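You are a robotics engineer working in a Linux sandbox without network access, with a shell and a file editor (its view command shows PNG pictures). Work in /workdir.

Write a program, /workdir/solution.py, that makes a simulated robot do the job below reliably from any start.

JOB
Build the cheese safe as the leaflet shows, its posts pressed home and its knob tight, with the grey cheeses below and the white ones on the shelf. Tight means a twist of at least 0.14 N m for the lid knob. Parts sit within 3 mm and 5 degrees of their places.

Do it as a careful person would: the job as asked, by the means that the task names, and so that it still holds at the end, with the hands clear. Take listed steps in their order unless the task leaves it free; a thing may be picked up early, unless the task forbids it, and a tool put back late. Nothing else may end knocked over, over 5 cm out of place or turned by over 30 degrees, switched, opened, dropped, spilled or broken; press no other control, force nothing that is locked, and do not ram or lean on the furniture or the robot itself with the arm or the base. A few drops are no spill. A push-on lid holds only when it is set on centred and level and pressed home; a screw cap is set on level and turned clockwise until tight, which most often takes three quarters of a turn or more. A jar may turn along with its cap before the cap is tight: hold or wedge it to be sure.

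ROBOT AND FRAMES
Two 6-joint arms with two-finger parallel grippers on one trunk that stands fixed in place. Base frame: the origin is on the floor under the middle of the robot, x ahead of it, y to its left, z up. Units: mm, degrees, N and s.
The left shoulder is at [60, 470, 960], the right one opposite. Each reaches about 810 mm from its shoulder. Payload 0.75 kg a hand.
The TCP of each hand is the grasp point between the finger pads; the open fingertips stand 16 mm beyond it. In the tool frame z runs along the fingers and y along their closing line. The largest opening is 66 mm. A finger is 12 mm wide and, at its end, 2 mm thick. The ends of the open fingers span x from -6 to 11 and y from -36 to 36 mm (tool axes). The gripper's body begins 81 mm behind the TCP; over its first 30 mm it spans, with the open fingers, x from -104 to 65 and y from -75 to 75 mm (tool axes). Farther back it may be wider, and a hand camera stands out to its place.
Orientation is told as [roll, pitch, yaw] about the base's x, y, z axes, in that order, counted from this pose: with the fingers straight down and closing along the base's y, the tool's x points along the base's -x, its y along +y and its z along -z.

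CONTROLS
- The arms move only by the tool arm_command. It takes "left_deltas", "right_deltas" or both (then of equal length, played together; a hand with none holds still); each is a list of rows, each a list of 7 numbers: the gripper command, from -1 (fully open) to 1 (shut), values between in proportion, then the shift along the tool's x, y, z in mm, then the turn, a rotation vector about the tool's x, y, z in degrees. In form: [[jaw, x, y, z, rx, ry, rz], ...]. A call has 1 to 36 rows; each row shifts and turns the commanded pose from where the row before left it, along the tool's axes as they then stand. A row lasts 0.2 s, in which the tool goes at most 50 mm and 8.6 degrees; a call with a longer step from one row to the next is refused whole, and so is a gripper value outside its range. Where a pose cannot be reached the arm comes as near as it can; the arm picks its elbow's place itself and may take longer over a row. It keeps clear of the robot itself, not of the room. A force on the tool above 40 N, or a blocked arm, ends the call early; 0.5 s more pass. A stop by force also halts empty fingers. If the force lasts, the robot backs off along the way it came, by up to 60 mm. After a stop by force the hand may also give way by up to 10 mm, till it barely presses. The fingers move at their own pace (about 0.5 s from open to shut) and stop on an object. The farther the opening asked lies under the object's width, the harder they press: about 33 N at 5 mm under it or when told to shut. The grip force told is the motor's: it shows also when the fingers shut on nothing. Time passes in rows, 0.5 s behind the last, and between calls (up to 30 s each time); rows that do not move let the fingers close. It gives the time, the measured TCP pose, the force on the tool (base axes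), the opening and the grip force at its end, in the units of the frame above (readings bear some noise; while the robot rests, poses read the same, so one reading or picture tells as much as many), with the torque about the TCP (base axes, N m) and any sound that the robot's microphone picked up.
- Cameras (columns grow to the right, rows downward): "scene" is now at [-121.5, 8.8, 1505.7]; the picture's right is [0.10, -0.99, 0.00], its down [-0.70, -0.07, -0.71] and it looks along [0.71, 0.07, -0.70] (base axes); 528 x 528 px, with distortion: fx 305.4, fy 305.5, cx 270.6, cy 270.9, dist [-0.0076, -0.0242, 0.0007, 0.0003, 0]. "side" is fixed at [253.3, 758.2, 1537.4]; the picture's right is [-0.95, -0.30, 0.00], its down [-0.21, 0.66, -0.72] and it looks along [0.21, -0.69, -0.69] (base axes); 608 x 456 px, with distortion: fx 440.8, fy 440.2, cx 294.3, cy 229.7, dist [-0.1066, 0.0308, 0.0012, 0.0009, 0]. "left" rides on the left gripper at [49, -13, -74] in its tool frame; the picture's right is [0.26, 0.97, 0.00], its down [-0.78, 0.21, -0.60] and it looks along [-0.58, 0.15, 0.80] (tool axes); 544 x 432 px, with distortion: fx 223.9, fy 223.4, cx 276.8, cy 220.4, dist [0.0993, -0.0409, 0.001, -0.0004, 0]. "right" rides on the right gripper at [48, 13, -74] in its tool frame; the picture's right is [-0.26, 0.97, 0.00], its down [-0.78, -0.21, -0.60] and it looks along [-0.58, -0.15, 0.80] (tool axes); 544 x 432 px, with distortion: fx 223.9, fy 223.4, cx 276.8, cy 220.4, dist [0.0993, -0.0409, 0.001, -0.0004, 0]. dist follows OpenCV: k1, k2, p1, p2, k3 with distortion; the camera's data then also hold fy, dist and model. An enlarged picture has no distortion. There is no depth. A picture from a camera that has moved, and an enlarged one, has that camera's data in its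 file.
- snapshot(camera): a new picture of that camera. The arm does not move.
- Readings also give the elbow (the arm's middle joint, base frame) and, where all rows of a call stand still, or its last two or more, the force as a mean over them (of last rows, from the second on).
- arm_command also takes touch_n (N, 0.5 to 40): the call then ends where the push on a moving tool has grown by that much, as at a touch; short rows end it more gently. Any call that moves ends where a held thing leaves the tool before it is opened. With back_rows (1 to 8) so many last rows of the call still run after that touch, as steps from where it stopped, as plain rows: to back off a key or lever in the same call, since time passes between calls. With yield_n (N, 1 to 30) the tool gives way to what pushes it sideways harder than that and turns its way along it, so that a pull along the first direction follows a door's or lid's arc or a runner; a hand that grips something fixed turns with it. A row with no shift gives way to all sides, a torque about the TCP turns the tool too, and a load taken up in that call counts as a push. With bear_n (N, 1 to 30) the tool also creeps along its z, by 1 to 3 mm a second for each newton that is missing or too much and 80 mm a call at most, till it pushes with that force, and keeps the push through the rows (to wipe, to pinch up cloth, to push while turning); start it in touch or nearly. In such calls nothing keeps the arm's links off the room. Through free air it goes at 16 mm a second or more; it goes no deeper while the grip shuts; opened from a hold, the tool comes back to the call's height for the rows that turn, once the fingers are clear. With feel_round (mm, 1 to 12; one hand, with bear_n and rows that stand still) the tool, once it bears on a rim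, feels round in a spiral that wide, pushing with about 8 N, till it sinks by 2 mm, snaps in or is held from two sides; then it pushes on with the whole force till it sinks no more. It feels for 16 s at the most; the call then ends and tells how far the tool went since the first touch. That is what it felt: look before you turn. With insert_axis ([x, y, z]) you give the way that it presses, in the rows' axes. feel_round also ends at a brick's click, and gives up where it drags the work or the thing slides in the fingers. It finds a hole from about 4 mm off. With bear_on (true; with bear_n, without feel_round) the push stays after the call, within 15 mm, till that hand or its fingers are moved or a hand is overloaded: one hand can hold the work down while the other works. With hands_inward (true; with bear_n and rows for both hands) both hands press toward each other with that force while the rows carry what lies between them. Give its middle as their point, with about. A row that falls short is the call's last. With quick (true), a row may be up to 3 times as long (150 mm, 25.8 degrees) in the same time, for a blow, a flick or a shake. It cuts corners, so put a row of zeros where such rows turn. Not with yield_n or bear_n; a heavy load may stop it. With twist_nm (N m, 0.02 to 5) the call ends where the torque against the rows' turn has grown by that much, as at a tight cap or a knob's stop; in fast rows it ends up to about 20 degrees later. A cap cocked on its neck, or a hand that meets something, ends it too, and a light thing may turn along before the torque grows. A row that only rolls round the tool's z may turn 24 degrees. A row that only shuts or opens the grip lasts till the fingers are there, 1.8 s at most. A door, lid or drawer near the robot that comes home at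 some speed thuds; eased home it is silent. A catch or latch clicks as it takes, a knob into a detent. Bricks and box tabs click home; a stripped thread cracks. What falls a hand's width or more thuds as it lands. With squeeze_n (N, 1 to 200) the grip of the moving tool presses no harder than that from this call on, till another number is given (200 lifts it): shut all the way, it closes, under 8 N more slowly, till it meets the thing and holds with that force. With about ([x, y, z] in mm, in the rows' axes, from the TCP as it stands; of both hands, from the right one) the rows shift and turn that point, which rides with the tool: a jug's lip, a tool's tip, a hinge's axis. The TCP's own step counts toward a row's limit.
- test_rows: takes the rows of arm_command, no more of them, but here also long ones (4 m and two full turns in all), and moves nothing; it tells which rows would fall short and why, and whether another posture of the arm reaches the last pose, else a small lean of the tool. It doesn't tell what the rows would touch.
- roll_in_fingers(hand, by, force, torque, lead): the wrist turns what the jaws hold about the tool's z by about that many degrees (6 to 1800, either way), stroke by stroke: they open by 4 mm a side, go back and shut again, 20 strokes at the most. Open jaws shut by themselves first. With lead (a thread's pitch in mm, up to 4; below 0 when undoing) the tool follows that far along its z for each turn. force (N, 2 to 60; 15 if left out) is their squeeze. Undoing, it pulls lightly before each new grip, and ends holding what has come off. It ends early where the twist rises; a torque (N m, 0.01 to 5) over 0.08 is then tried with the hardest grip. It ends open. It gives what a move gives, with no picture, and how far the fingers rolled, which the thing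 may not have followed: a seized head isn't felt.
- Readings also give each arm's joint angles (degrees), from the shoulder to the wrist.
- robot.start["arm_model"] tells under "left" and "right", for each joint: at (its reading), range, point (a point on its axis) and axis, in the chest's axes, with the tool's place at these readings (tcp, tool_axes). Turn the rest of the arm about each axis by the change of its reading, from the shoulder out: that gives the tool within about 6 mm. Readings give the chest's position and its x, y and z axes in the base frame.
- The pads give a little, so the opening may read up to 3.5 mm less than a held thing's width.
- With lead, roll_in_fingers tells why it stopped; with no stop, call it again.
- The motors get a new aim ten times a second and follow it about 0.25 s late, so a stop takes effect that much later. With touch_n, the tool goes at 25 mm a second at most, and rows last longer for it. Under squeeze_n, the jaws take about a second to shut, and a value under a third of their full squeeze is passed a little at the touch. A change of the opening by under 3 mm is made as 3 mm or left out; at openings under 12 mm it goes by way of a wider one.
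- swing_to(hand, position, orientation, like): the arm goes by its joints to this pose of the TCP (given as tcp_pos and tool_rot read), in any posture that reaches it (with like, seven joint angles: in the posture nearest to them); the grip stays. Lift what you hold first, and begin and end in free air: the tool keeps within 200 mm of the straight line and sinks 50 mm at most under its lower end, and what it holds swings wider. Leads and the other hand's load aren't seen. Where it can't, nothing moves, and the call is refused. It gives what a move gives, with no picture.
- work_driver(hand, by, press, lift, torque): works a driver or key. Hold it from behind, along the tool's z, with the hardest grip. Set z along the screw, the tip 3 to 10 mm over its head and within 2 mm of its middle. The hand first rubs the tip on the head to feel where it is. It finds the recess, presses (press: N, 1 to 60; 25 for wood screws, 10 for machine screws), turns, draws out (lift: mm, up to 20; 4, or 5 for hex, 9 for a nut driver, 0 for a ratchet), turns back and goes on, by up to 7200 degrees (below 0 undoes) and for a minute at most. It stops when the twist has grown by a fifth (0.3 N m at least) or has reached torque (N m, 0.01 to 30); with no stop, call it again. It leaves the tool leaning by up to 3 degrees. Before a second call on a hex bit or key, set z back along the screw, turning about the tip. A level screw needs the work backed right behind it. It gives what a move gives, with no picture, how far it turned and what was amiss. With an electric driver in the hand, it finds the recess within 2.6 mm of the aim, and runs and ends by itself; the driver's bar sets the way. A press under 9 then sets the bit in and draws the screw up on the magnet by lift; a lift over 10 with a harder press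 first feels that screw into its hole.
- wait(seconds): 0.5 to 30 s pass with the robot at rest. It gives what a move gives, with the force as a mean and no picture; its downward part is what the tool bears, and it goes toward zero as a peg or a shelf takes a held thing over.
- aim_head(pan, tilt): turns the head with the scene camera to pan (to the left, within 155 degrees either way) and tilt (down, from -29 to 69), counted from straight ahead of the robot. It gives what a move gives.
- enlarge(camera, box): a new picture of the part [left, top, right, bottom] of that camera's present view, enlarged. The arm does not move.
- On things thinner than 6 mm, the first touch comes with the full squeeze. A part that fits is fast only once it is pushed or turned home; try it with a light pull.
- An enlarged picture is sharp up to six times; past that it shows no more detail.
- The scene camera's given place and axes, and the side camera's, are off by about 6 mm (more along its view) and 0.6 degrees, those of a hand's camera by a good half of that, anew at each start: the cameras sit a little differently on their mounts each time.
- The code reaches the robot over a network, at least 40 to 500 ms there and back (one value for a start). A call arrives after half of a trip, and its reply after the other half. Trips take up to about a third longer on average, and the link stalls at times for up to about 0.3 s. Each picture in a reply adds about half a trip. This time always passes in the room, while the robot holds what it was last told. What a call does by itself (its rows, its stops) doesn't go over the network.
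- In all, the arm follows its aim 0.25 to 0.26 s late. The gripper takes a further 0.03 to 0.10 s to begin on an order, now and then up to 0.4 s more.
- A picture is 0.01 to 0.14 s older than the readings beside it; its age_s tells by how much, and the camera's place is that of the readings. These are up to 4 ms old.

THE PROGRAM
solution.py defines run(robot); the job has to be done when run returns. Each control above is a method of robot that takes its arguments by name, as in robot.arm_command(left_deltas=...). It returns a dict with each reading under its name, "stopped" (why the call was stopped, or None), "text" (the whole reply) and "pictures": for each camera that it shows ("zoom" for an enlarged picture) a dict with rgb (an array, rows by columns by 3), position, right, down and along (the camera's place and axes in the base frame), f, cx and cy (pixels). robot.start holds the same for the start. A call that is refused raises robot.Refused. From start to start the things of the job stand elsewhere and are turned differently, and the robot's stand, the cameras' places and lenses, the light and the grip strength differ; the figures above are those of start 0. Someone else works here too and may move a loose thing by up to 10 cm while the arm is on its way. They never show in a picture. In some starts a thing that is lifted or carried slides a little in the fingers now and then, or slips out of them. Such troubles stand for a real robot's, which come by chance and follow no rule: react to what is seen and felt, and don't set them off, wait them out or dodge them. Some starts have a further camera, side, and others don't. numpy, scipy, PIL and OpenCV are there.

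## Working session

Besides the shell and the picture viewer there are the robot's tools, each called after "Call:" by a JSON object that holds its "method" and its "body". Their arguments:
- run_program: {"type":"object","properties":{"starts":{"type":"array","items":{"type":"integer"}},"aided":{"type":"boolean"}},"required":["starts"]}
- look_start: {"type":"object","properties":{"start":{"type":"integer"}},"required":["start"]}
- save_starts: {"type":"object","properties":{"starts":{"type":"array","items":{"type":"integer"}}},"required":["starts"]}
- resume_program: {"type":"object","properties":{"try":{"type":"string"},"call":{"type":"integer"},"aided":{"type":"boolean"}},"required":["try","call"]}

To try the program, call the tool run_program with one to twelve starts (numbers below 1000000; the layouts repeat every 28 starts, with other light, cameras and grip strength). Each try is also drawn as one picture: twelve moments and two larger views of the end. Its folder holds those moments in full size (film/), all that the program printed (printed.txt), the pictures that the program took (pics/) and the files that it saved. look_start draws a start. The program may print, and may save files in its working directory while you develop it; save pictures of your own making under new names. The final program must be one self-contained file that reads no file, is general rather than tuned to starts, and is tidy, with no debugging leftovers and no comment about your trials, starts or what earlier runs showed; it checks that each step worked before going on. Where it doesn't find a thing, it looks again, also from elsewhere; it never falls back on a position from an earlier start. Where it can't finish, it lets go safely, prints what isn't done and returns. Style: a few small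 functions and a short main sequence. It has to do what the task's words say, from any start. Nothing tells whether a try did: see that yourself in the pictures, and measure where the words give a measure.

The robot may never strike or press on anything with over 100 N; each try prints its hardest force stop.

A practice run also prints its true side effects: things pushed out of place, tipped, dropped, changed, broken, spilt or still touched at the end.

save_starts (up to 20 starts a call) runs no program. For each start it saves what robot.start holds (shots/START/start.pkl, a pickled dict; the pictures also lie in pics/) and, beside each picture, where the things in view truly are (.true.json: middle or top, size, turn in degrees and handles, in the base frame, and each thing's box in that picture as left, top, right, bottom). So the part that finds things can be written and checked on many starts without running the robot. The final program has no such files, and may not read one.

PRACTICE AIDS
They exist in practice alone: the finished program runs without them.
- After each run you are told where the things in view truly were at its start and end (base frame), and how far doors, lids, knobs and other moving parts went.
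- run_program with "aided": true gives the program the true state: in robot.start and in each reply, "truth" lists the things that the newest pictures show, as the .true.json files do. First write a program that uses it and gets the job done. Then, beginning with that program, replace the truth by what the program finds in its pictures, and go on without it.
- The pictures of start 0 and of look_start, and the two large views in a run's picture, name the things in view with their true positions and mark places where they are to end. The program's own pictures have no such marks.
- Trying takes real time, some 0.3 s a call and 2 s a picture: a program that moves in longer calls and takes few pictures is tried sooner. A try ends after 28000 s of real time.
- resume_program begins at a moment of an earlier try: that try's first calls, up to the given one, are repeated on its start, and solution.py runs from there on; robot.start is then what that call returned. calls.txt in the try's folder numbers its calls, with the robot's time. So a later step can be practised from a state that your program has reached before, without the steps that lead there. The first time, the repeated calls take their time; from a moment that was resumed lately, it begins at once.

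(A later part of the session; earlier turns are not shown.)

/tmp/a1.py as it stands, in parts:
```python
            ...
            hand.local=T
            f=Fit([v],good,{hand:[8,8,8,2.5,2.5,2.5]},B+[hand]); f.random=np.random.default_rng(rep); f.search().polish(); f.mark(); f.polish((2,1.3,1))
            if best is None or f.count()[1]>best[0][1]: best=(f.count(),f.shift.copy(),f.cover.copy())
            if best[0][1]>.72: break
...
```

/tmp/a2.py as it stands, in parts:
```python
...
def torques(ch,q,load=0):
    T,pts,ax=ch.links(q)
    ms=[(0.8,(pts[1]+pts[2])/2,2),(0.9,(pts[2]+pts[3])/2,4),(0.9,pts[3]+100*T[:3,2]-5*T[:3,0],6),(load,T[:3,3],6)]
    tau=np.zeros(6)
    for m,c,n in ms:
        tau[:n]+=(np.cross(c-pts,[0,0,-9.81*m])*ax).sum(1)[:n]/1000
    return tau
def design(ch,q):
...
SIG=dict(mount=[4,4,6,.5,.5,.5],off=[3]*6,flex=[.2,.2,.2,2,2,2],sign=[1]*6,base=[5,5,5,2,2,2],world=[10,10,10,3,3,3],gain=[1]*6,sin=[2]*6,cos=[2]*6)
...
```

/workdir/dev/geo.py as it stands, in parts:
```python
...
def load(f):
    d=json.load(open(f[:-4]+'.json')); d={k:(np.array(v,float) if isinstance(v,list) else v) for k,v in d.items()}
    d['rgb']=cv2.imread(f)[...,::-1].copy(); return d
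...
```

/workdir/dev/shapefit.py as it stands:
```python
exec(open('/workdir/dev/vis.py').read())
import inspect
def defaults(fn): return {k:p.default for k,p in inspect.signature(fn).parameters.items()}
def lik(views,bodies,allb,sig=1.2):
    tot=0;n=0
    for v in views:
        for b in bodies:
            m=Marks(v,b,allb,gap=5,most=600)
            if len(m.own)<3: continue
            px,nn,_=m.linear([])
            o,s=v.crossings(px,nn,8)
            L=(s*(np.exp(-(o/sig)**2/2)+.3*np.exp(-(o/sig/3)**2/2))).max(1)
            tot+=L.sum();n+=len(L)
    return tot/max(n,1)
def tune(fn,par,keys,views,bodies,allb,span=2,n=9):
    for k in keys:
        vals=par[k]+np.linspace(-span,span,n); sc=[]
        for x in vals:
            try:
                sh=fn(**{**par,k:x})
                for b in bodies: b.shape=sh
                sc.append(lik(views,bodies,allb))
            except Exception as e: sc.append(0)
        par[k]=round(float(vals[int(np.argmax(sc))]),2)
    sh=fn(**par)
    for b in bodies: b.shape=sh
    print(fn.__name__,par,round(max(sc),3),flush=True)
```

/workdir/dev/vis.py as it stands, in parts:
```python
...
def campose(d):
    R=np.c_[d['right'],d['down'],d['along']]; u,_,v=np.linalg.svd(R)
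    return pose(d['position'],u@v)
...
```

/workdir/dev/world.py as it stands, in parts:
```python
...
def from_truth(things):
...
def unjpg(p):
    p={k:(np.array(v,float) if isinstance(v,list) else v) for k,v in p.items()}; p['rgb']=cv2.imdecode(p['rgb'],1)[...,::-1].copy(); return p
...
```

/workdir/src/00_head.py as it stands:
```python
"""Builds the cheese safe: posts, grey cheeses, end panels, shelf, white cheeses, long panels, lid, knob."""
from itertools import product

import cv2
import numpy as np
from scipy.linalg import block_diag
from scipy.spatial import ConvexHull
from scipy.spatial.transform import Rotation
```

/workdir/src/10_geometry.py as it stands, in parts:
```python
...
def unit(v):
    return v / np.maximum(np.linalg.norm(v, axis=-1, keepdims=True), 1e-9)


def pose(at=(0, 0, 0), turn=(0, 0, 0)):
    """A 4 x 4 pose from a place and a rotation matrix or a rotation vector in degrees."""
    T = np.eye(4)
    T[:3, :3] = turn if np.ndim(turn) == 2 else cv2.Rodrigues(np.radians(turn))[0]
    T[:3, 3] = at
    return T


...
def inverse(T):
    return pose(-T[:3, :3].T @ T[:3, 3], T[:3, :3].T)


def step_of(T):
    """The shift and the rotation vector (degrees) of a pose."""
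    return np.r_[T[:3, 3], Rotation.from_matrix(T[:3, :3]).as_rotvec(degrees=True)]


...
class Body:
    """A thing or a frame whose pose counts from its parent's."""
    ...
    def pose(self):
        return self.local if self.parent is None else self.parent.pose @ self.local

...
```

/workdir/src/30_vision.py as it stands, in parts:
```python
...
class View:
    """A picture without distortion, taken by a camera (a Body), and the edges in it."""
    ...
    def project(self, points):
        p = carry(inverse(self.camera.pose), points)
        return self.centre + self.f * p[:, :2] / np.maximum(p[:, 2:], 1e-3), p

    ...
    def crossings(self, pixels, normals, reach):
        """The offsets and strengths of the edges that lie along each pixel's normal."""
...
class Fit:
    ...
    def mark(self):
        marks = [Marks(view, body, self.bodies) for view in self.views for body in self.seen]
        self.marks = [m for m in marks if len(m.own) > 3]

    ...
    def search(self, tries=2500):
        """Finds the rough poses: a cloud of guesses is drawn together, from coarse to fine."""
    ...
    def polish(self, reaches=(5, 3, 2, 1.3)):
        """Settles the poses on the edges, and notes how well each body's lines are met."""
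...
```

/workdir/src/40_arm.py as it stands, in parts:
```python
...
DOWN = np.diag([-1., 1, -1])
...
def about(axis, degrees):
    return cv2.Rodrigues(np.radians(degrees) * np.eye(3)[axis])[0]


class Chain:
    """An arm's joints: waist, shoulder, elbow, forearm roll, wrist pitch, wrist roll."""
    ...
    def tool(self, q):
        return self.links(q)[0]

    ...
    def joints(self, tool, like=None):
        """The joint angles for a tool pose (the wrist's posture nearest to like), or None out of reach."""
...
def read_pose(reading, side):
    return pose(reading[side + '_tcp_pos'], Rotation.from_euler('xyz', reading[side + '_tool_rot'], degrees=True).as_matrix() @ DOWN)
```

```bash
cd /workdir && cat > /tmp/a3.py <<'EOF'
__name__='x'
exec(open('/tmp/a2.py').read())
for st,side,y in ((1,'right',-470),(6,'left',470)):
    O=pickle.load(open(f'/tmp/cam{st}.pkl','rb'))
    ch=Chain((60,y,960)); o=[x for x in O if x['side']==side and x['count'][1]>.6 and x['count'][0]>250]
    keys=['mount','off']
    A=[np.hstack([design(ch,x['q'])[k] for k in keys]) for x in o]
    W=[np.linalg.inv(x['cover']+np.diag([.3,.3,.3,.05,.05,.05])**2) for x in o]
    H=np.diag(1/np.concatenate([SIG[k] for k in keys])**2.);g=0
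    for a,Wi,x in zip(A,W,o): H=H+a.T@Wi@a; g=g+a.T@Wi@x['shift']
    p=np.linalg.solve(H,g);print(p)
    for x,a in zip(o,A):
        e=x['shift']-p[:6];R=x['T'][:3,:3]
        r=x['shift']-a@p
        print(x['i'],x['q'].round(),'jerr',np.linalg.solve(a[:,6:],e).round(1),'wres',(R@r[:3]).round(1),(R@r[3:]).round(1),round(x['count'][1],2))
EOF
python3 /tmp/a3.py
```

```text
[-2.89 -1.13 -4.98 -0.28  0.15 -0.03  2.19 -0.02  0.23 -4.15 -2.38 -1.06]
42 [ 57.  35.  53. -30.  64.  26.] jerr [ 2.9 -1.7  4.5 -6.3 -4.9  1.4] wres [-5.2 -1.  -3.8] [ 0.1 -1.3  0. ] 0.79
44 [ 58.  30.  64. -34.  54.  34.] jerr [ 2.5 -0.4  1.4 -5.2 -3.1  0.1] wres [-1.7 -0.4 -1.6] [ 0.1 -0.5 -0.1] 0.74
46 [ 58.  29.  65. -36.  53.  39.] jerr [ 3.5 -0.7  2.2 -7.2 -2.7  2.1] wres [-7.7  1.5 -1.9] [-0.3 -1.3 -0.5] 0.74
47 [ 45.  30.  59. -16.  70.  16.] jerr [ 2.9 -2.   4.3 -5.6 -5.1  0.5] wres [-5.7 -1.1 -2.1] [ 0.  -1.2 -0. ] 0.82
48 [ 49.  28.  58.   3.  64. -35.] jerr [ 2.4 -0.3  1.2 -4.4 -3.5 -0.8] wres [-0.3  0.9 -1.5] [ 0.3 -0.4 -0.1] 0.79
50 [ 50.  30.  54.   3.  67. -36.] jerr [ 2.3 -0.4  1.2 -4.3 -3.5 -0.9] wres [-0.2  0.5 -1.1] [ 0.3 -0.4 -0.1] 0.83
52 [ 50.  33.  47.   2.  72. -35.] jerr [ 2.3 -0.6  1.7 -4.3 -3.8 -0.9] wres [-0.4  0.3 -1.5] [ 0.3 -0.4 -0.1] 0.8
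53 [42. 30. 57. -5. 73. 11.] jerr [ 3.1 -3.   6.1 -5.6 -6.7  0.3] wres [-7.7 -1.3 -2.4] [ 0.2 -1.8 -0. ] 0.72
54 [37. 34. 46.  5. 77. -3.] jerr [ 2.7 -1.5  3.  -4.9 -4.2 -0.5] wres [-3.9  0.4 -1.1] [-0.2 -0.7 -0.2] 0.75
56 [38. 32. 52.  4. 70. -2.] jerr [ 2.6 -1.8  3.7 -4.8 -4.9 -0.6] wres [-4.3 -0.6 -1.1] [ 0.1 -0.9 -0.2] 0.78
58 [38. 32. 54.  1. 69. -0.] jerr [ 2.7 -2.   4.  -4.9 -5.2 -0.4] wres [-4.5 -0.6 -1.4] [ 0.1 -1.  -0.2] 0.76
59 [54. 28. 61. -8. 60. 24.] jerr [ 2.3 -0.3  0.9 -4.3 -3.1 -0.9] wres [-0.4  0.3 -0.7] [ 0.3 -0.2  0. ] 0.75
60 [ 41.  29.  54.  18.  72. -20.] jerr [ 2.3 -0.   0.  -4.3 -2.4 -1.2] wres [-0.   0.5  1.2] [ 0.  -0.3  0.2] 0.76
62 [ 40.  28.  56.  21.  72. -19.] jerr [ 2.2  0.1 -0.4 -4.2 -2.  -1.2] wres [0.7 0.2 2.1] [ 0.  -0.2  0.2] 0.73
64 [ 40.  25.  59.  20.  71. -18.] jerr [ 2.2 -0.1  0.3 -4.2 -2.7 -1.2] wres [0.2 0.4 0.9] [ 0.1 -0.3  0.1] 0.77
65 [  52.   20.   87.  -54.   33. -113.] jerr [ 2.8 -0.2  1.  -6.6 -2.3  1.6] wres [-3.1  0.7 -1. ] [-0.  -0.7 -0.2] 0.68
66 [  48.   30.   70.  -31.   41. -137.] jerr [ 2.7 -0.5  1.8 -6.6 -3.6  1.3] wres [-2.3  0.6 -1.3] [ 0.1 -1.1 -0.1] 0.77
68 [  47.   28.   75.  -28.   38. -142.] jerr [ 2.9 -0.6  1.9 -7.2 -3.7  1.9] wres [-3.4  1.  -1.1] [ 0.  -1.2 -0.2] 0.82
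70 [  46.   28.   72.  -20.   40. -152.] jerr [ 2.9 -0.5  1.4 -6.5 -3.3  1.2] wres [-3.1  1.5  0.1] [-0.1 -1.  -0.2] 0.76
71 [  45.   36.   58.  -29.   56. -134.] jerr [ 2.8 -0.9  2.1 -6.1 -3.3  0.6] wres [-3.7  0.5  0.3] [-0.4 -1.1 -0. ] 0.78
72 [  44.   30.   68.  -22.   53. -142.] jerr [ 2.9 -1.   2.6 -6.3 -4.   1. ] wres [-4.3  0.6 -1. ] [-0.2 -1.3 -0.1] 0.85
74 [  43.   26.   74.  -22.   48. -140.] jerr [ 3.  -0.8  2.1 -6.5 -3.6  1.2] wres [-4.2  0.9 -0.4] [-0.2 -1.2 -0.2] 0.85
76 [  42.   23.   77.  -21.   44. -142.] jerr [ 3.  -0.7  1.9 -6.6 -3.6  1.3] wres [-4.   1.3 -0.3] [-0.2 -1.2 -0.2] 0.77
77 [  50.   22.   85.  -46.   45. -113.] jerr [ 2.9 -0.3  1.2 -6.1 -2.3  1.1] wres [-3.8  0.8 -1.2] [-0.2 -0.8 -0.2] 0.77
78 [  52.   32.   67.  -48.   48. -115.] jerr [ 2.5 -0.2  1.2 -5.8 -2.7  0.5] wres [-1.6  0.2 -1.6] [-0.1 -0.7 -0.1] 0.74
80 [  52.   33.   64.  -44.   50. -119.] jerr [ 2.6 -0.2  1.2 -5.7 -2.8  0.5] wres [-1.9  0.7 -1.4] [-0.1 -0.7 -0.1] 0.77
82 [  52.   33.   63.  -44.   50. -122.] jerr [ 2.4 -0.1  0.9 -5.3 -2.7  0.1] wres [-1.   0.2 -1.5] [-0.1 -0.5 -0.1] 0.73
83 [  43.   34.   51.  -21.   63. -146.] jerr [ 2.6 -1.2  2.2 -5.2 -3.5 -0.3] wres [-3.6 -0.1  1.2] [-0.3 -0.8  0.1] 0.77
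[ 0.51 -4.22 -4.74  0.01 -0.52  0.06  2.02 -0.39  0.48 -4.21 -1.19 -2.01]
0 [ 35.  16.  82.  30.  53. -20.] jerr [ 2.2 -0.5  0.8 -4.3 -1.8 -2.1] wres [-0.1 -0.7 -0.6] [-0.  -0.4  0.1] 0.73
2 [ 36.  21.  72.  24.  58. -15.] jerr [ 2.2 -0.6  0.9 -4.5 -1.8 -2. ] wres [-0.5 -0.7 -0.6] [ 0.1 -0.4  0. ] 0.75
4 [ 38.  19.  76.  23.  53. -13.] jerr [ 2.2 -0.6  1.  -4.3 -1.9 -2.1] wres [-0.6 -0.4 -0.3] [-0.1 -0.4  0. ] 0.75
5 [ 39.  14.  85. -15.  58.  40.] jerr [ 3.  -0.8  1.3 -5.6 -1.6 -0.3] wres [-4.  -2.6 -0.5] [ 0.4 -0.7  0.3] 0.81
6 [ 39.  33.  59.  20.  52. -40.] jerr [ 2.1 -1.   1.9 -4.3 -2.4 -2.1] wres [-0.8  0.9 -1.4] [-0.1 -0.4  0.2] 0.83
8 [ 42.  33.  58.  12.  53. -35.] jerr [ 2.1 -0.9  1.7 -4.5 -2.2 -1.8] wres [-0.7  0.7 -1.1] [-0.1 -0.4  0.2] 0.79
10 [ 42.  31.  62.  11.  54. -31.] jerr [ 2.1 -0.7  1.3 -4.4 -2.  -1.9] wres [-0.7  0.2 -0.9] [-0.1 -0.3  0.1] 0.8
11 [ 30.  12.  84.  20.  60. -49.] jerr [ 2.7 -0.9  1.4 -5.1 -2.5 -1.3] wres [-2.1 -1.9 -1.2] [ 0.3 -0.8  0.2] 0.7
12 [ 54.  29.  66. -19.  46.   3.] jerr [ 2.1 -0.6  1.2 -4.7 -1.8 -0.9] wres [-0.7  0.1 -1.5] [-0.4 -0.1  0.4] 0.74
14 [ 55.  31.  62. -23.  51.   7.] jerr [ 2.1 -0.7  1.2 -4.7 -1.7 -1. ] wres [-1.   0.5 -1.2] [-0.3 -0.   0.4] 0.79
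16 [ 56.  32.  59. -24.  52.  13.] jerr [ 2.1 -0.6  0.9 -4.5 -1.4 -1.5] wres [-0.8  0.5 -0.2] [-0.1 -0.1  0.2] 0.77
17 [ 34.  24.  68. -21.  65.  59.] jerr [ 3.  -2.6  4.5 -6.1 -3.6  0.2] wres [-8.1 -0.3 -0.1] [ 0.2 -1.5  0. ] 0.74
18 [41.  8. 95.  2. 36. -6.] jerr [ 2.5 -0.3  0.5 -5.3 -1.4 -0.9] wres [-0.8 -2.1 -0.5] [ 0.2 -0.3  0.1] 0.76
20 [42.  6. 99.  0. 32. -5.] jerr [ 2.6 -0.5  0.7 -5.7 -1.6 -0.5] wres [-1.5 -1.7 -0.2] [ 0.1 -0.4  0.2] 0.72
22 [ 40.   5.  96.   7.  40. -18.] jerr [ 2.4 -0.5  0.6 -5.  -1.5 -1.3] wres [-0.8 -1.2  0.2] [ 0.1 -0.3  0.1] 0.72
24 [  51.   28.   63.   -9.   60. -163.] jerr [ 2.4 -0.5  0.8 -4.9 -1.6 -1.4] wres [-1.1 -1.4 -0.5] [ 0.  -0.4  0.1] 0.79
26 [  54.   28.   67.  -16.   56. -158.] jerr [ 2.3 -0.4  0.7 -4.8 -1.4 -1.4] wres [-1.1 -1.1 -0.1] [ 0.1 -0.4  0.1] 0.79
28 [  54.   27.   68.  -16.   57. -156.] jerr [ 2.4 -0.4  0.7 -4.9 -1.4 -1.3] wres [-1.5 -1.6 -0.3] [ 0.  -0.4  0.1] 0.81
29 [  59.   33.   63.  -48.   52. -115.] jerr [ 2.4 -0.5  1.1 -5.3 -1.1 -0.7] wres [-1.9 -0.2 -1.3] [ 0.  -0.4  0.3] 0.74
30 [  49.   27.   74.  -46.   40. -121.] jerr [ 2.5 -0.6  1.3 -6.2 -1.2 -0.1] wres [-2.1 -0.1 -0.8] [ 0.2 -0.7  0.3] 0.79
32 [  52.   28.   70.  -48.   45. -115.] jerr [ 2.5 -0.8  1.7 -6.4 -1.4  0.2] wres [-3.   0.  -1.1] [ 0.1 -0.8  0.3] 0.77
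34 [  51.   26.   76.  -52.   40. -114.] jerr [ 2.4 -0.5  1.  -5.9 -1.  -0.4] wres [-1.8 -0.3 -0.5] [ 0.2 -0.6  0.3] 0.79
35 [  54.   35.   65.  -31.   35. -140.] jerr [ 2.2 -1.2  2.9 -7.  -3.1  0.9] wres [-2.1  1.9 -2.1] [-0.5 -0.9  0.2] 0.7
36 [  38.   20.   76.  -17.   70. -130.] jerr [ 2.8 -1.1  2.  -5.4 -2.1 -0.5] wres [-4.2 -1.5 -0.7] [ 0.3 -0.9  0.2] 0.78
38 [  39.   17.   81.  -20.   65. -124.] jerr [ 2.9 -1.   1.8 -5.6 -1.9 -0.3] wres [-4.3 -1.8 -0.6] [ 0.4 -0.9  0.2] 0.79
40 [  41.   16.   83.  -25.   66. -120.] jerr [ 3.2 -0.9  1.6 -5.9 -1.4  0.1] wres [-5.2 -3.1 -0.3] [ 0.5 -1.   0.3] 0.81
41 [  41.   18.   82.  -28.   60. -122.] jerr [ 3.3 -1.1  2.2 -6.5 -1.8  0.6] wres [-5.9 -2.5 -0.5] [ 0.6 -1.3  0.2] 0.79
```

```bash
cd /workdir && cat > /tmp/a4.py <<'EOF'
__name__='x'
exec(open('/tmp/a2.py').read())
from scipy.optimize import least_squares
def fk(ch,q,P):
    s=ch.sign
    g=lambda k:P.get(k,np.zeros(6))
    D=lambda k:pose(g(k)[:3],g(k)[3:])
    tau=torques(ch,q)
    q=q+g('off')+g('flex')*tau+g('sign')*np.tanh(tau/.05)+g('gain')*(q-[35,25,65,0,65,-60])/57
    T=pose(ch.shoulder)@D('l0')@pose(turn=(0,0,s*q[0]))@D('l1')@pose(turn=(0,q[1]+CRANK,0))@pose((0,0,UPPER))@D('l2')@pose(turn=(0,q[2]-CRANK,0))@pose((0,0,FOREARM))@D('l3')@pose(turn=(0,0,s*q[3]))@D('l4')@pose(turn=(0,q[4],0))@D('l5')@pose(turn=(0,0,s*q[5]))@pose((0,0,HAND))
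    return T@D('mount')
for k in range(6): SIG['l%d'%k]=[2,2,2,2,2,2]
for keys in (['mount','off'],['mount','off','flex','sign'],['mount','off','l0'],['mount','off','l1','l2'],['mount','off','l3'],['mount','off','l4'],['mount','off','l5']):
  print(keys); allr=[]
  for st in (0,1,6,22):
    O=pickle.load(open(f'/tmp/cam{st}.pkl','rb'))
    for side,y in (('left',470),('right',-470)):
        ch=Chain((60,y,960)); o=[x for x in O if x['side']==side and x['count'][1]>.6 and x['count'][0]>250]
        L=[np.linalg.cholesky(np.linalg.inv(x['cover']+np.diag([.3,.3,.3,.05,.05,.05])**2)).T for x in o]
        sig=np.concatenate([SIG[k] for k in keys]); T0=[fk(ch,x['q'],{}) for x in o]
        def raw(p):
            P={k:p[6*i:6*i+6] for i,k in enumerate(keys)}
            return np.array([x['shift']-step_of(inverse(t)@fk(ch,x['q'],P)) for x,t in zip(o,T0)])
        s=least_squares(lambda p:np.r_[np.concatenate([l@r for l,r in zip(L,raw(p))]),p/sig],0*sig,loss='soft_l1',f_scale=2,max_nfev=8,x_scale=sig)
        allr.append(raw(s.x))
        if st in(1,22) and side=='right': print('  ',st,side[0],round(s.cost),' '.join(str(s.x[6*i:6*i+6].round(1)) for i in range(len(keys))))
  r=np.vstack(allr);print('   med|r|*1.48',(np.median(np.abs(r),0)*1.48).round(2),'p90',np.percentile(np.abs(r),90,axis=0).round(2),flush=True)
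EOF
python3 /tmp/a4.py
```

```text
['mount', 'off']
   1 r 456 [-1.6 -1.1 -2.1  0.1 -0.1 -0. ] [ 2.1 -0.2  0.3 -3.9 -2.2 -1.3]
   22 r 438 [-0.1 -2.3  1.5  0.1  0.1  0. ] [ 2.3  0.9 -0.6 -5.9 -0.3  0. ]
   med|r|*1.48 [2.26 1.81 1.58 0.42 0.7  0.16] p90 [4.24 3.62 2.67 0.78 1.08 0.27]
['mount', 'off', 'flex', 'sign']
   1 r 1162 [-0.3 -0.5 -0.3  0.1 -0.  -0.1] [ 1.7 -0.1 -0.3 -2.8 -1.5 -2.1] [ 0.  -0.  -0.   0.  -0.2  0. ] [-0.  -0.  -0.   0.1 -0.2  0. ]
   22 r 571 [-0.3 -2.6  1.4  0.1  0.   0. ] [ 2.5  0.9 -0.6 -5.8 -0.2  0.2] [-0.  -0.  -0.  -0.2 -0.   0. ] [-0.   0.1 -0.1 -0.  -0.   0. ]
   med|r|*1.48 [2.5  1.74 1.5  0.41 0.67 0.14] p90 [4.71 4.56 3.26 0.9  1.29 0.47]
['mount', 'off', 'l0']
   1 r 679 [-0.7 -0.8 -0.9  0.1 -0.  -0. ] [ 1.3 -0.1  0.  -3.2 -2.1 -1.6] [-0.  -0.   0.  -0.5 -0.6  0.6]
   22 r 228 [-1.6 -2.9  4.8  0.1  0.4  0. ] [ 1.5 -0.2  0.2 -5.3 -0.6 -0. ] [-0.7  1.5 -1.3 -0.7 -0.5  0.7]
   med|r|*1.48 [1.81 1.35 0.98 0.27 0.48 0.16] p90 [4.04 2.41 2.59 0.53 1.02 0.29]
['mount', 'off', 'l1', 'l2']
   1 r 860 [-0.8 -0.8 -0.7  0.1 -0.  -0. ] [ 1.1 -0.1 -0.1 -2.5 -1.9 -1.6] [ 0.   0.   0.  -0.7 -0.1  0.5] [-0.   0.   0.  -0.8 -0.  -0. ]
   22 r 666 [ 0.2 -1.5  0.8  0.1  0.1 -0. ] [ 1.1  0.5 -0.2 -3.8 -0.9 -0.4] [ 0.1  0.  -0.1 -1.2  0.2  0.5] [ 0.1  0.  -0.  -0.9 -0.1 -0. ]
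   med|r|*1.48 [2.33 1.53 1.26 0.3  0.6  0.22] p90 [4.57 3.84 2.82 0.56 1.1  0.39]
['mount', 'off', 'l3']
   1 r 680 [-1.  -0.7 -1.1  0.1 -0.  -0. ] [ 1.9 -0.2 -0.  -2.6 -1.8 -1.2] [-0.   0.1  0.  -0.4  0.  -1.2]
   22 r 393 [-0.6 -2.7  1.5  0.1  0.1 -0. ] [ 2.5  0.6 -0.2 -4.2 -0.  -0.1] [ 0.1  0.2  0.1  0.1 -0.6 -1.9]
   med|r|*1.48 [1.97 1.22 1.24 0.26 0.56 0.15] p90 [4.24 3.15 2.82 0.67 1.08 0.34]
['mount', 'off', 'l4']
   1 r 582 [-2.3 -0.5 -2.7 -0.1 -0.1 -0. ] [ 2.2 -0.1  0.1 -2.8 -1.6 -1.1] [-0.3  0.5  0.  -0.  -0.7 -1.3]
   22 r 440 [-1.  -2.4  2.   0.1  0.1 -0. ] [ 2.4  0.7 -0.5 -4.1 -0.2 -0.2] [ 0.1  0.4  0.2  0.2 -0.1 -1.8]
   med|r|*1.48 [1.97 1.17 1.18 0.27 0.6  0.15] p90 [3.73 2.2  2.36 0.68 0.99 0.26]
['mount', 'off', 'l5']
   1 r 447 [-1.9 -1.  -2.3  0.1 -0.1 -0. ] [ 2.1 -0.4  0.6 -3.2 -1.7 -1.1] [-0.1  0.1 -0.3  0.7 -0.7 -0.5]
   22 r 469 [-0.9 -2.6  0.8  0.1  0.  -0. ] [ 2.5  0.8 -0.4 -5.  -0.3 -0.2] [-0.1  0.4  0.1  1.1 -0.1 -0.1]
   med|r|*1.48 [2.26 1.62 1.46 0.35 0.6  0.18] p90 [3.75 3.45 2.36 0.68 0.98 0.36]
```

```bash
cd /workdir && python3 - <<'EOF'
s=open('/tmp/a1.py').read()
s=s.replace("f.search().polish(); f.mark(); f.polish((2,1.3,1))","f.search().polish()\n            f=Fit([v],good,{hand:[30,30,30,8,8,8]},B+[hand]).polish((3,2,1.3)); f.mark(); f.polish((1.3,1,1)); f.shift=step_of(inverse(T)@hand.local)")
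s=s.replace("[8,8,8,2.5,2.5,2.5]","[9,9,9,3.5,3.5,3.5]")
open('/tmp/a1.py','w').write(s)
s=open('/tmp/a4.py').read()
a=s.index("        s=least_squares");b=s.index("        allr.append")
s=s[:a]+"""        p=0*sig
        for it in range(4):
            r=raw(p); J=np.stack([(r-raw(p+np.eye(len(p))[i]*.01))/.01 for i in range(len(p))],2)
            H=np.diag(1/sig**2);g=-p/sig**2;cost=0
            for l,ri,Ji in zip(L,r,J):
                chi=((l@ri)**2).sum(); w=1/(1+chi/20) if it else 1; H=H+w*(l@Ji).T@(l@Ji); g=g+w*(l@Ji).T@(l@ri); cost+=w*chi
            p=p+np.linalg.solve(H,g)
        s=type('S',(),dict(x=p,cost=cost))
"""+s[b:]
open('/tmp/a4.py','w').write(s)
EOF
(OMP_NUM_THREADS=1 python3 /tmp/a1.py 0 1 2 & OMP_NUM_THREADS=1 python3 /tmp/a1.py 3 6 22; wait); python3 /tmp/a4.py
```

```text
['mount', 'off']
   1 r 353 [-2.6 -1.4 -3.7 -0.3  0.1 -0. ] [ 2.2 -0.1  0.4 -4.3 -2.5 -1. ]
   22 r 315 [-2.2 -3.1  3.8 -0.1  0.5  0. ] [ 2.4  0.4 -0.2 -5.9 -0.3  0.1]
   med|r|*1.48 [1.88 1.72 1.2  0.42 0.61 0.15] p90 [4.17 2.76 2.31 0.65 1.1  0.28]
['mount', 'off', 'flex', 'sign']
   1 r 331 [-2.5 -1.6 -4.  -0.4  0.1 -0. ] [ 2.2 -0.9  0.3 -4.4 -1.7 -0.8] [ 0.   0.1  0.  -0.4 -1.5 -0.1] [ 0.  -0.1  0.   0.  -0.2 -0.4]
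   22 r 303 [-2.2 -3.2  3.4 -0.   0.5  0. ] [ 2.4  0.4 -0.9 -5.9 -0.2  0.2] [ 0.  -0.   0.2  0.1 -0.3  0. ] [ 0.   0.  -0.1 -0.2 -0.   0.2]
   med|r|*1.48 [2.03 1.77 1.21 0.39 0.64 0.11] p90 [3.83 2.64 2.13 0.61 1.08 0.3 ]
['mount', 'off', 'l0']
   1 r 197 [-2.4 -2.3 -1.2 -0.4  0.3 -0. ] [ 0.9 -0.9  0.3 -4.  -2.8 -1.7] [-9.6  4.2 -3.1 -0.5  0.1  0.4]
   22 r 197 [-1.8 -2.8  3.6  0.1  0.5 -0. ] [ 1.3 -0.4  0.2 -5.5 -0.5 -0.2] [-1.6  4.4 -4.  -0.6 -0.3  0.6]
   med|r|*1.48 [1.23 1.15 0.77 0.26 0.36 0.13] p90 [2.21 1.86 1.71 0.43 0.62 0.25]
['mount', 'off', 'l1', 'l2']
   1 r 243 [-2.3 -2.3 -2.5 -0.4  0.2 -0. ] [ 1.6  0.1 -0.2 -4.  -2.8 -1.5] [-4.6  2.5 -1.6 -0.3  0.1  0.7] [ 0.   2.6 -0.4  0.4 -0.1 -0.6]
   22 r 246 [-1.8 -3.1  3.8  0.   0.5 -0. ] [ 1.7  0.1 -0.1 -5.4 -0.6 -0.2] [-0.7  1.3 -2.6 -0.6  0.1  0.7] [ 0.   1.3  0.5  0.2 -0.  -0.4]
   med|r|*1.48 [1.15 1.06 1.04 0.24 0.33 0.12] p90 [2.43 1.98 2.24 0.44 0.65 0.22]
['mount', 'off', 'l3']
   1 r 248 [-2.6 -2.5 -2.5 -0.5  0.3 -0. ] [ 2.  -0.3  0.8 -3.  -2.7 -1.5] [ 0.2  4.3 -2.5  0.4 -0.6 -1.3]
   22 r 256 [-1.8 -3.1  4.4 -0.   0.5 -0. ] [ 2.1 -0.   0.4 -4.1 -0.5 -0.3] [ 0.1  5.   0.6  0.2 -0.4 -1.8]
   med|r|*1.48 [1.26 1.04 1.   0.23 0.33 0.11] p90 [2.61 2.17 2.22 0.49 0.71 0.27]
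['mount', 'off', 'l4']
   1 r 258 [-2.2 -2.6 -3.  -0.5  0.1 -0. ] [ 2.   0.4 -0.3 -3.  -1.9 -1.6] [-0.2  4.9 -5.   0.5 -0.8 -1.3]
   22 r 236 [-1.4 -3.3  3.8  0.   0.4 -0. ] [ 2.2  0.   0.1 -4.2 -0.4 -0.3] [ 0.7  4.7  0.5  0.4 -0.2 -1.9]
   med|r|*1.48 [1.35 1.04 1.08 0.23 0.4  0.11] p90 [2.44 2.14 2.24 0.5  0.67 0.26]
['mount', 'off', 'l5']
   1 r 292 [-1.6 -2.1 -3.5 -0.4  0.  -0. ] [ 2.1 -0.2  0.4 -4.1 -1.9 -0.9] [ 1.9  4.6 -0.3  0.6 -0.8 -0.4]
   22 r 240 [-1.3 -3.1  3.4 -0.   0.3 -0. ] [ 2.3  0.2 -0.1 -5.8 -0.4 -0.1] [ 0.5  5.2  0.4  0.5 -0.2 -0. ]
   med|r|*1.48 [1.3  1.06 1.25 0.28 0.39 0.14] p90 [2.54 2.11 2.33 0.49 0.68 0.24]
```

```bash
cd /workdir && cat > /tmp/f1.py <<'EOF'
exec(open('/workdir/dev/world.py').read())
P=dict(xa=8.7,xb=-1.3,za=16,y0=0,t=2,xa2=17,ya2=6,xo2=17,yo2=22,xb2=-14,zb=-35)
def segs(P,op):
    g=type('g',(),P); A=(g.xa,0,g.za);B=(g.xb,0,g.za)
    S=np.array([[A,(g.xa2,g.ya2,g.zb)],[(g.xa,g.t,g.za),(g.xo2,g.yo2,g.zb)],[B,(g.xb2,g.ya2,g.zb)],[A,B]],float)+(0,op/2+g.y0,0)
    return np.vstack([S,S*(1,-1,1)])
def load(sts):
    out=[]
    for st in sts:
        D=pickle.load(open(f'runs/008_start{st}/log.pkl','rb'))
        for e in D['log']:
            if e['pic'] and len(e['pic'])>1:
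                side=e['side'];T=read_pose(e['r'],side);p=unjpg(e['pic'][1])
                out.append((st,side,e['r'][side+'_opening'],p,inverse(T)@campose(p)))
    return out
if __name__=='__main__':
  ims=[]
  for st,side,op,p,M in load([2])[:8]:
    cam=Body('c',None,pose((.3,-.5,.7) if side=='left' else (4.8,1.6,-2.9))@M);v=View(p,cam)
    im=(255*(p['rgb'][...,::-1]/255.)**.5).astype(np.uint8).copy()
    for s in segs(P,op):
        a,b=v.project(s)[0]; cv2.line(im,tuple(a.round().astype(int)),tuple(b.round().astype(int)),(0,0,255),1)
    ims.append(im)
  cv2.imwrite('/tmp/m.png',np.vstack([np.hstack(ims[:3]),np.hstack(ims[4:7])]))
EOF
python3 /tmp/f1.py
```

```text
(no output)
```

View /tmp/m.png

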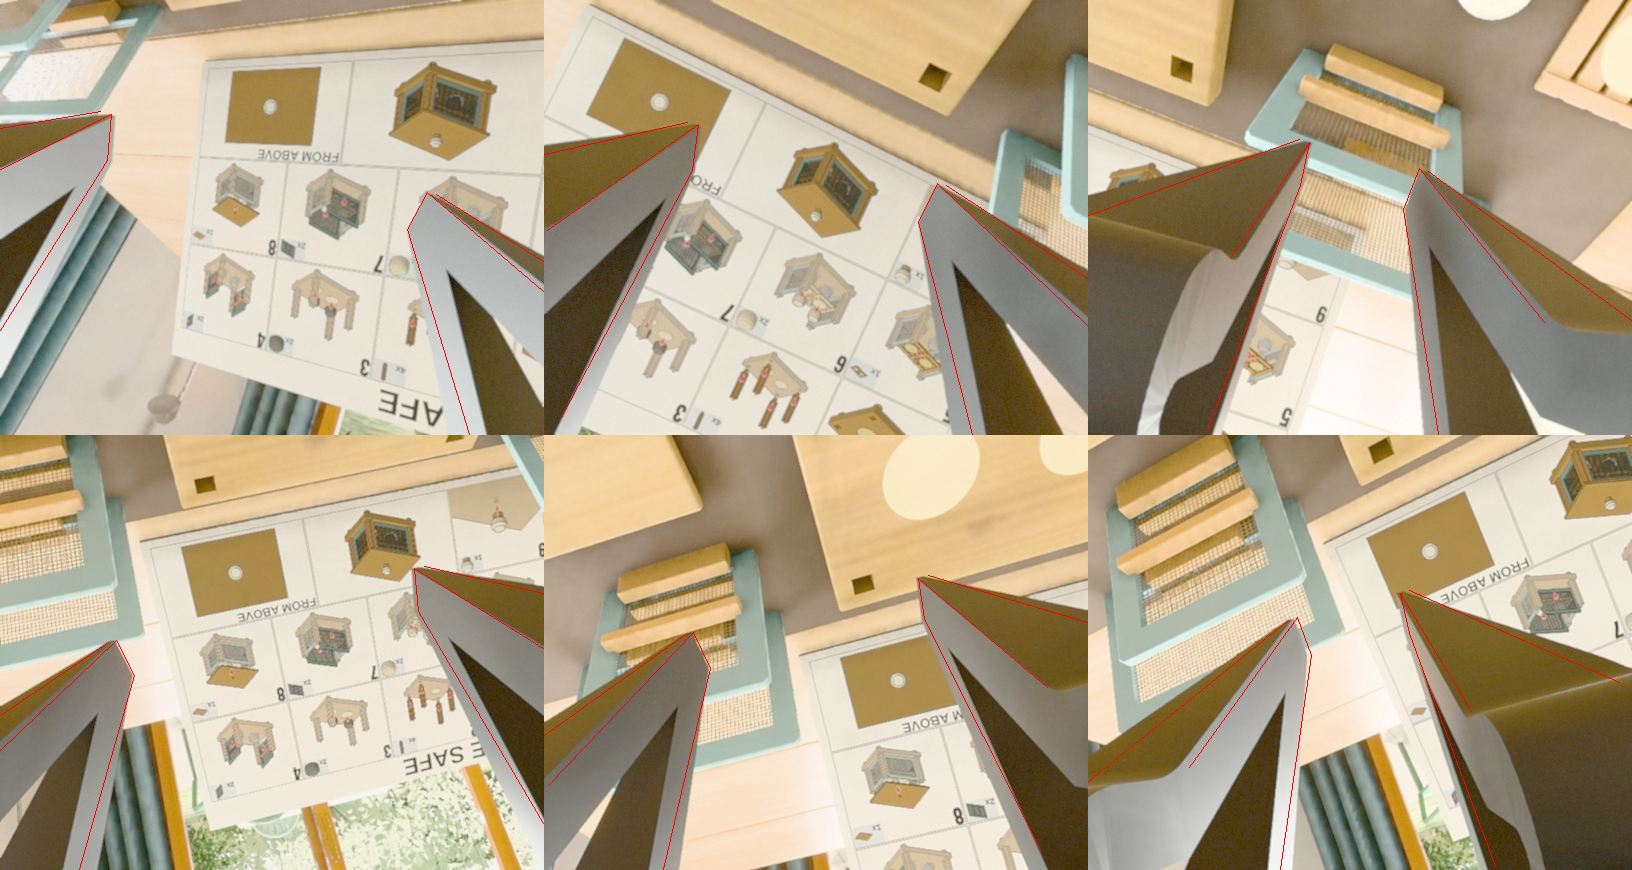

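```bash
cd /workdir && cat > /tmp/f2.py <<'EOF'
__name__='x'
exec(open('/tmp/f1.py').read())
init={(0,'left'):(-.5,1.6,8.1),(0,'right'):(-6.5,2.3,5.9),(1,'left'):(2.4,-.6,-3.6),(1,'right'):(-3.3,-1.4,-4.6),(2,'left'):(.3,-.5,.7),(2,'right'):(4.8,1.6,-2.9),(3,'left'):(.6,.2,.9),(3,'right'):(-.4,0,7.3),(6,'left'):(1.1,-4.7,-4.5),(6,'right'):(1.6,.6,1.3),(22,'left'):(2.6,.5,5.8),(22,'right'):(-2.5,-3.4,3.2)}
data=load([0,1,2,3,6,22]); cams=list(init)
views=[View(p,Body('c')) for st,side,op,p,M in data]
keys=['xa','xb','za','y0','t','xa2','ya2','xo2','yo2','xb2']
x=np.r_[[P[k] for k in keys],np.concatenate([np.r_[init[c],0,0,0] for c in cams])]; x0=x.copy()
sig=np.r_[[5]*len(keys),[1,1,1,.35,.35,.35]*len(cams)]
tt=np.linspace(.04,.96,24)
def proj(x,j):
    st,side,op,p,M=data[j];k=len(keys)+6*cams.index((st,side))
    views[j].camera.local=pose(x[k:k+3])@pose(M[:3,3])@pose(turn=x[k+3:k+6])@pose(turn=M[:3,:3])
    S=segs({**P,**dict(zip(keys,x))},op); pts=S[:,:1]+tt[None,:,None]*(S[:,1:]-S[:,:1])
    return views[j].project(pts.reshape(-1,3))[0].reshape(8,-1,2)
for reach in (8,6,4,3,2,1.3,1,1):
    H=np.diag(1/sig**2);g=(x0-x)/sig**2;res=[]
    for j,v in enumerate(views):
        px=proj(x,j);d=unit(px[:,-1]-px[:,0]);n=np.repeat(np.c_[-d[:,1],d[:,0]],len(tt),0);px=px.reshape(-1,2)
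        ok=((px>6)&(px<v.size-7)).all(1)
        o,s=v.crossings(px,n,int(2.5*reach)+2);L=s*np.exp(-(o/reach)**2/2)*ok[:,None];sh=L/(.08+L.sum(1,keepdims=True))
        k=len(keys)+6*cams.index(data[j][:2]);J=np.zeros((len(px),len(x)))
        for i in [*range(len(keys)),*range(k,k+6)]:
            J[:,i]=((proj(x+np.eye(len(x))[i]*.01,j).reshape(-1,2)-px)*n).sum(1)/.01
        H+=J.T@(J*sh.sum(1)[:,None])/4;g+=J.T@(sh*o).sum(1)/4;res.append(np.where(sh.sum(1)>.5,(sh*o).sum(1),np.nan).reshape(8,-1))
    x=x+np.linalg.solve(H,g)
res=np.array(res);print(dict(zip(keys,x.round(2).tolist())));print('found',np.isfinite(res).mean((0,2)),'rms',np.sqrt(np.nanmean(res**2,(0,2))))
print(np.nanmean(res[:,:3],0)[:,::2])
for i,c in enumerate(cams): print(c,x[len(keys)+6*i:][:6],init[c])
EOF
python3 /tmp/f2.py 2>&1 | grep -v Warn
```

```text
{'xa': 8.12, 'xb': -2.03, 'za': 15.67, 'y0': 0.02, 't': 1.49, 'xa2': 17.92, 'ya2': 5.25, 'xo2': 18.22, 'yo2': 23.89, 'xb2': -20.42}
found [0.72 0.59 0.65 0.8  0.77 0.62 0.71 0.85] rms [0.7  0.72 0.75 0.66 0.78 0.71 0.82 0.67]
[[-0.1  -0.04 -0.05 -0.15 -0.1  -0.11 -0.09  0.04  0.   -0.04  0.07  0.12]
 [ 0.06  0.11  0.11  0.18  0.06  0.05  0.    0.11  0.04 -0.05 -0.11 -0.1 ]
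 [-0.04  0.03 -0.06  0.04  0.01 -0.02  0.1  -0.02  0.01  0.04 -0.17 -0.27]]
(0, 'left') [ 0.01  1.31  6.64  0.59 -0.27  0.38] (-0.5, 1.6, 8.1)
(0, 'right') [-6.    3.58  5.46 -0.23  0.12  0.08] (-6.5, 2.3, 5.9)
(1, 'left') [ 3.74 -0.21 -3.43  0.46 -0.03  0.36] (2.4, -0.6, -3.6)
(1, 'right') [-4.05 -3.05 -1.51 -0.39  0.55  0.03] (-3.3, -1.4, -4.6)
(2, 'left') [ 0.29 -0.97 -1.15  0.04  0.15 -0.01] (0.3, -0.5, 0.7)
(2, 'right') [ 4.58  0.98 -3.85 -0.45 -0.05 -0.46] (4.8, 1.6, -2.9)
(3, 'left') [ 1.01 -0.14  1.12 -0.24 -0.21  0.39] (0.6, 0.2, 0.9)
(3, 'right') [-1.65 -0.15  8.27 -0.31 -0.01  0.2 ] (-0.4, 0, 7.3)
(6, 'left') [ 1.   -5.08 -5.28 -0.11 -0.22  0.45] (1.1, -4.7, -4.5)
(6, 'right') [ 2.11 -0.97  1.32 -0.46  0.04 -0.4 ] (1.6, 0.6, 1.3)
(22, 'left') [ 2.28 -0.08  6.45  0.14 -0.1  -0.28] (2.6, 0.5, 5.8)
(22, 'right') [-2.88 -3.39  3.43 -0.21  0.09 -0.31] (-2.5, -3.4, 3.2)
```

```bash
cd /workdir
cat src/00_head.py src/10_geometry.py src/40_arm.py > /tmp/pre.py; cp /tmp/pre.py solution.py; cat >> solution.py <<'EOF'
import pickle
def aim(az,tilt,roll=0): return about(2,az)@about(1,-tilt)@DOWN@about(2,roll)
class A:
    def __init__(s,robot,side,log):
        s.r=robot;s.side=side;s.ch=Chain((60,470 if side=='left' else -470,960));s.log=log;s.cmd=read_pose(robot.start,side);s.q=np.delete(robot.start[side+'_joint angles'],2)
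    def note(s,r,tag):
        T=read_pose(r,s.side); s.q=s.ch.joints(T,np.delete(r[s.side+'_joint angles'],2))
        s.log.append(dict(side=s.side,tag=tag,t=r['clock'],q=s.q,qr=np.delete(r[s.side+'_joint angles'],2),qc=s.ch.joints(s.cmd,s.q),F=r[s.side+'_ft_force'],M=r[s.side+'_torque'],text=r['text']))
    def swing(s,T,tag='swing'):
        r=s.r.swing_to(hand=s.side,position=T[:3,3].tolist(),orientation=Rotation.from_matrix(T[:3,:3]@DOWN).as_euler('xyz',degrees=True).tolist());s.cmd=T;s.note(r,tag)
    def play(s,qs,tag,still=0):
        rows=[]
        for q in qs:
            T=s.ch.tool(q);rows.append([-1,*step_of(inverse(s.cmd)@T).tolist()]);s.cmd=T
        s.note(s.r.arm_command(**{s.side+'_deltas':rows+[[-1,0,0,0,0,0,0]]*still}),tag)
def run(robot):
    log=[]
    for side,sg in (('left',1),('right',-1)):
        a=A(robot,side,log); a.swing(a.cmd,'sync')
        for T in (pose((450,sg*400,1080),aim(0,10)),pose((620,sg*130,1050),aim(0,60,180))):
            a.swing(T); q0=a.ch.joints(T,a.q); x=0
            for goal,n in ((2,8),(-2,16),(2,16)):
                for v in np.linspace(x,goal,n+1)[1:]: a.play([q0+v],'sweep')
                x=goal
            for k in range(4): a.note(robot.wait(seconds=2),'wait')
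            a.play([q0+1,q0],'mid')
            for k in range(3): a.note(robot.wait(seconds=2),'wait')
            for v in (-1,-2,0,2,0,-1.5,1.5): a.play([q0+v],'jump'); a.play([q0+v],'hold')
            for s0 in (1,-1):
                a.play([q0+s0*1.5,q0+s0*3],'far')
                a.play([q0+s0*amp*(-1)**k for k,amp in enumerate(np.linspace(1.6,.1,10)) for _ in range(2)]+[q0],'dither')
        a.swing(pose((350,sg*420,1150),aim(0,30,180)))
    pickle.dump(log,open('log.pkl','wb'))
EOF
```

```text
(no output)
```

Call:
{"method": "run_program", "body": {"starts": [0,1]}}

```text
start 0: the program crashed; ended at 61 s after 63 calls; force stops 0; side effects: none; picture: runs/009_start0/film.png
truly, at the start (base frame, mm): cheese safe base middle [560.0, 80.0, 805.0], turned -90.0 degrees; end panel middle [596.0, 300.0, 848.0], turned -90.0 degrees; long panel middle [665.0, 330.0, 848.0], turned -90.0 degrees; end panel middle [596.0, -140.0, 848.0], turned -90.0 degrees; long panel middle [665.0, -170.0, 848.0], turned -90.0 degrees; slatted shelf middle [475.0, 445.0, 805.0], turned 0.0 degrees; grey goat cheese middle [538.0, 254.0, 800.0], turned -178.0 degrees; grey goat cheese middle [422.0, 335.0, 800.0], turned -90.0 degrees; white goat cheese middle [414.0, 222.0, 800.0], turned 175.0 degrees; white goat cheese middle [510.0, 335.0, 800.0], turned -90.0 degrees; cheese safe lid middle [454.0, -175.0, 797.0], turned -95.0 degrees; corner post middle [405.0, 170.0, 857.0], turned 180.0 degrees; corner post middle [405.0, 110.0, 857.0], turned 180.0 degrees; corner post middle [405.0, 50.0, 857.0], turned 180.0 degrees; corner post middle [405.0, -10.0, 857.0], turned 180.0 degrees; lid knob middle [597.0, -270.0, 802.0], turned 153.0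 degrees
truly, at the end (base frame, mm): cheese safe base middle [560.0, 80.0, 805.0], turned -90.0 degrees; end panel middle [596.0, 300.0, 848.0], turned -90.0 degrees; long panel middle [665.0, 330.0, 848.0], turned -90.0 degrees; end panel middle [596.0, -140.0, 848.0], turned -90.0 degrees; long panel middle [665.0, -170.0, 848.0], turned -90.0 degrees; slatted shelf middle [475.0, 445.0, 805.0], turned 0.0 degrees; grey goat cheese middle [538.0, 254.0, 800.0], turned -178.0 degrees; grey goat cheese middle [422.0, 335.0, 800.0], turned -90.0 degrees; white goat cheese middle [414.0, 222.0, 800.0], turned 175.0 degrees; white goat cheese middle [510.0, 335.0, 800.0], turned -90.0 degrees; cheese safe lid middle [454.0, -175.0, 797.0], turned -95.0 degrees; corner post middle [405.0, 170.0, 857.0], turned 180.0 degrees; corner post middle [405.0, 110.0, 857.0], turned 180.0 degrees; corner post middle [405.0, 50.0, 857.0], turned 180.0 degrees; corner post middle [405.0, -10.0, 857.0], turned 180.0 degrees; lid knob middle [597.0, -270.0, 802.0], turned 153.0 degrees
Traceback (most recent call last):
  File "solution.py", line 260, in run
    for v in (-1,-2,0,2,0,-1.5,1.5): a.play([q0+v],'jump'); a.play([q0+v],'hold')
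                                     ~~~~~~^^^^^^^^^^^^^^^
  File "solution.py", line 247, in play
    s.note(s.r.arm_command(**{s.side+'_deltas':rows+[[-1,0,0,0,0,0,0]]*still}),tag)
           ~~~~~~~~~~~~~~~^^^^^^^^^^^^^^^^^^^^^^^^^^^^^^^^^^^^^^^^^^^^^^^^^^^^
Refused: row 1 steps farther than a row can; nothing moved

start 1: the program crashed; ended at 63 s after 63 calls; force stops 0; side effects: none; picture: runs/009_start1/film.png
truly, at the start (base frame, mm): cheese safe base middle [560.0, 130.0, 805.0], turned -90.0 degrees; end panel middle [596.0, 350.0, 848.0], turned -90.0 degrees; long panel middle [665.0, 380.0, 848.0], turned -90.0 degrees; end panel middle [596.0, -90.0, 848.0], turned -90.0 degrees; long panel middle [665.0, -120.0, 848.0], turned -90.0 degrees; slatted shelf middle [475.0, 495.0, 805.0], turned 0.0 degrees; grey goat cheese middle [510.0, 300.0, 800.0], turned -90.0 degrees; grey goat cheese middle [387.0, 379.0, 800.0], turned 71.0 degrees; white goat cheese middle [411.0, 282.0, 800.0], turned -90.0 degrees; white goat cheese middle [510.0, 385.0, 800.0], turned -90.0 degrees; cheese safe lid middle [468.0, -165.0, 797.0], turned -90.0 degrees; corner post middle [405.0, 220.0, 857.0], turned 180.0 degrees; corner post middle [405.0, 160.0, 857.0], turned 180.0 degrees; corner post middle [405.0, 100.0, 857.0], turned 180.0 degrees; corner post middle [405.0, 40.0, 857.0], turned 180.0 degrees; lid knob middle [620.0, -292.0, 802.0], turned 72.0 degrees
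truly, at the end (base frame, mm): cheese safe base middle [560.0, 130.0, 805.0], turned -90.0 degrees; end panel middle [596.0, 350.0, 848.0], turned -90.0 degrees; long panel middle [665.0, 380.0, 848.0], turned -90.0 degrees; end panel middle [596.0, -90.0, 848.0], turned -90.0 degrees; long panel middle [665.0, -120.0, 848.0], turned -90.0 degrees; slatted shelf middle [475.0, 495.0, 805.0], turned 0.0 degrees; grey goat cheese middle [510.0, 300.0, 800.0], turned -90.0 degrees; grey goat cheese middle [387.0, 379.0, 800.0], turned 71.0 degrees; white goat cheese middle [411.0, 282.0, 800.0], turned -90.0 degrees; white goat cheese middle [510.0, 385.0, 800.0], turned -90.0 degrees; cheese safe lid middle [468.0, -165.0, 797.0], turned -90.0 degrees; corner post middle [405.0, 220.0, 857.0], turned 180.0 degrees; corner post middle [405.0, 160.0, 857.0], turned 180.0 degrees; corner post middle [405.0, 100.0, 857.0], turned 180.0 degrees; corner post middle [405.0, 40.0, 857.0], turned 180.0 degrees; lid knob middle [620.0, -292.0, 802.0], turned 72.0 degrees
Traceback (most recent call last):
  File "solution.py", line 260, in run
    for v in (-1,-2,0,2,0,-1.5,1.5): a.play([q0+v],'jump'); a.play([q0+v],'hold')
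                                     ~~~~~~^^^^^^^^^^^^^^^
  File "solution.py", line 247, in play
    s.note(s.r.arm_command(**{s.side+'_deltas':rows+[[-1,0,0,0,0,0,0]]*still}),tag)
           ~~~~~~~~~~~~~~~^^^^^^^^^^^^^^^^^^^^^^^^^^^^^^^^^^^^^^^^^^^^^^^^^^^^
Refused: row 1 steps farther than a row can; nothing moved
```

```bash
cd /workdir && python3 - <<'EOF'
s=open('solution.py').read()
s=s.replace("""T=s.ch.tool(q);rows.append([-1,*step_of(inverse(s.cmd)@T).tolist()]);s.cmd=T""","""T=s.ch.tool(q);d=step_of(inverse(s.cmd)@T);n=1+int(max(np.linalg.norm(d[:3])/45,np.linalg.norm(d[3:])/8));c=s.cmd
            for k in range(1,n+1):
                U=c@pose(d[:3]*k/n,d[3:]*k/n);rows.append([-1,*step_of(inverse(s.cmd)@U).tolist()]);s.cmd=U""").replace("np.linspace(1.6,.1,10)","np.linspace(1.3,.1,9)")
open('solution.py','w').write(s)
EOF
```

```text
(no output)
```

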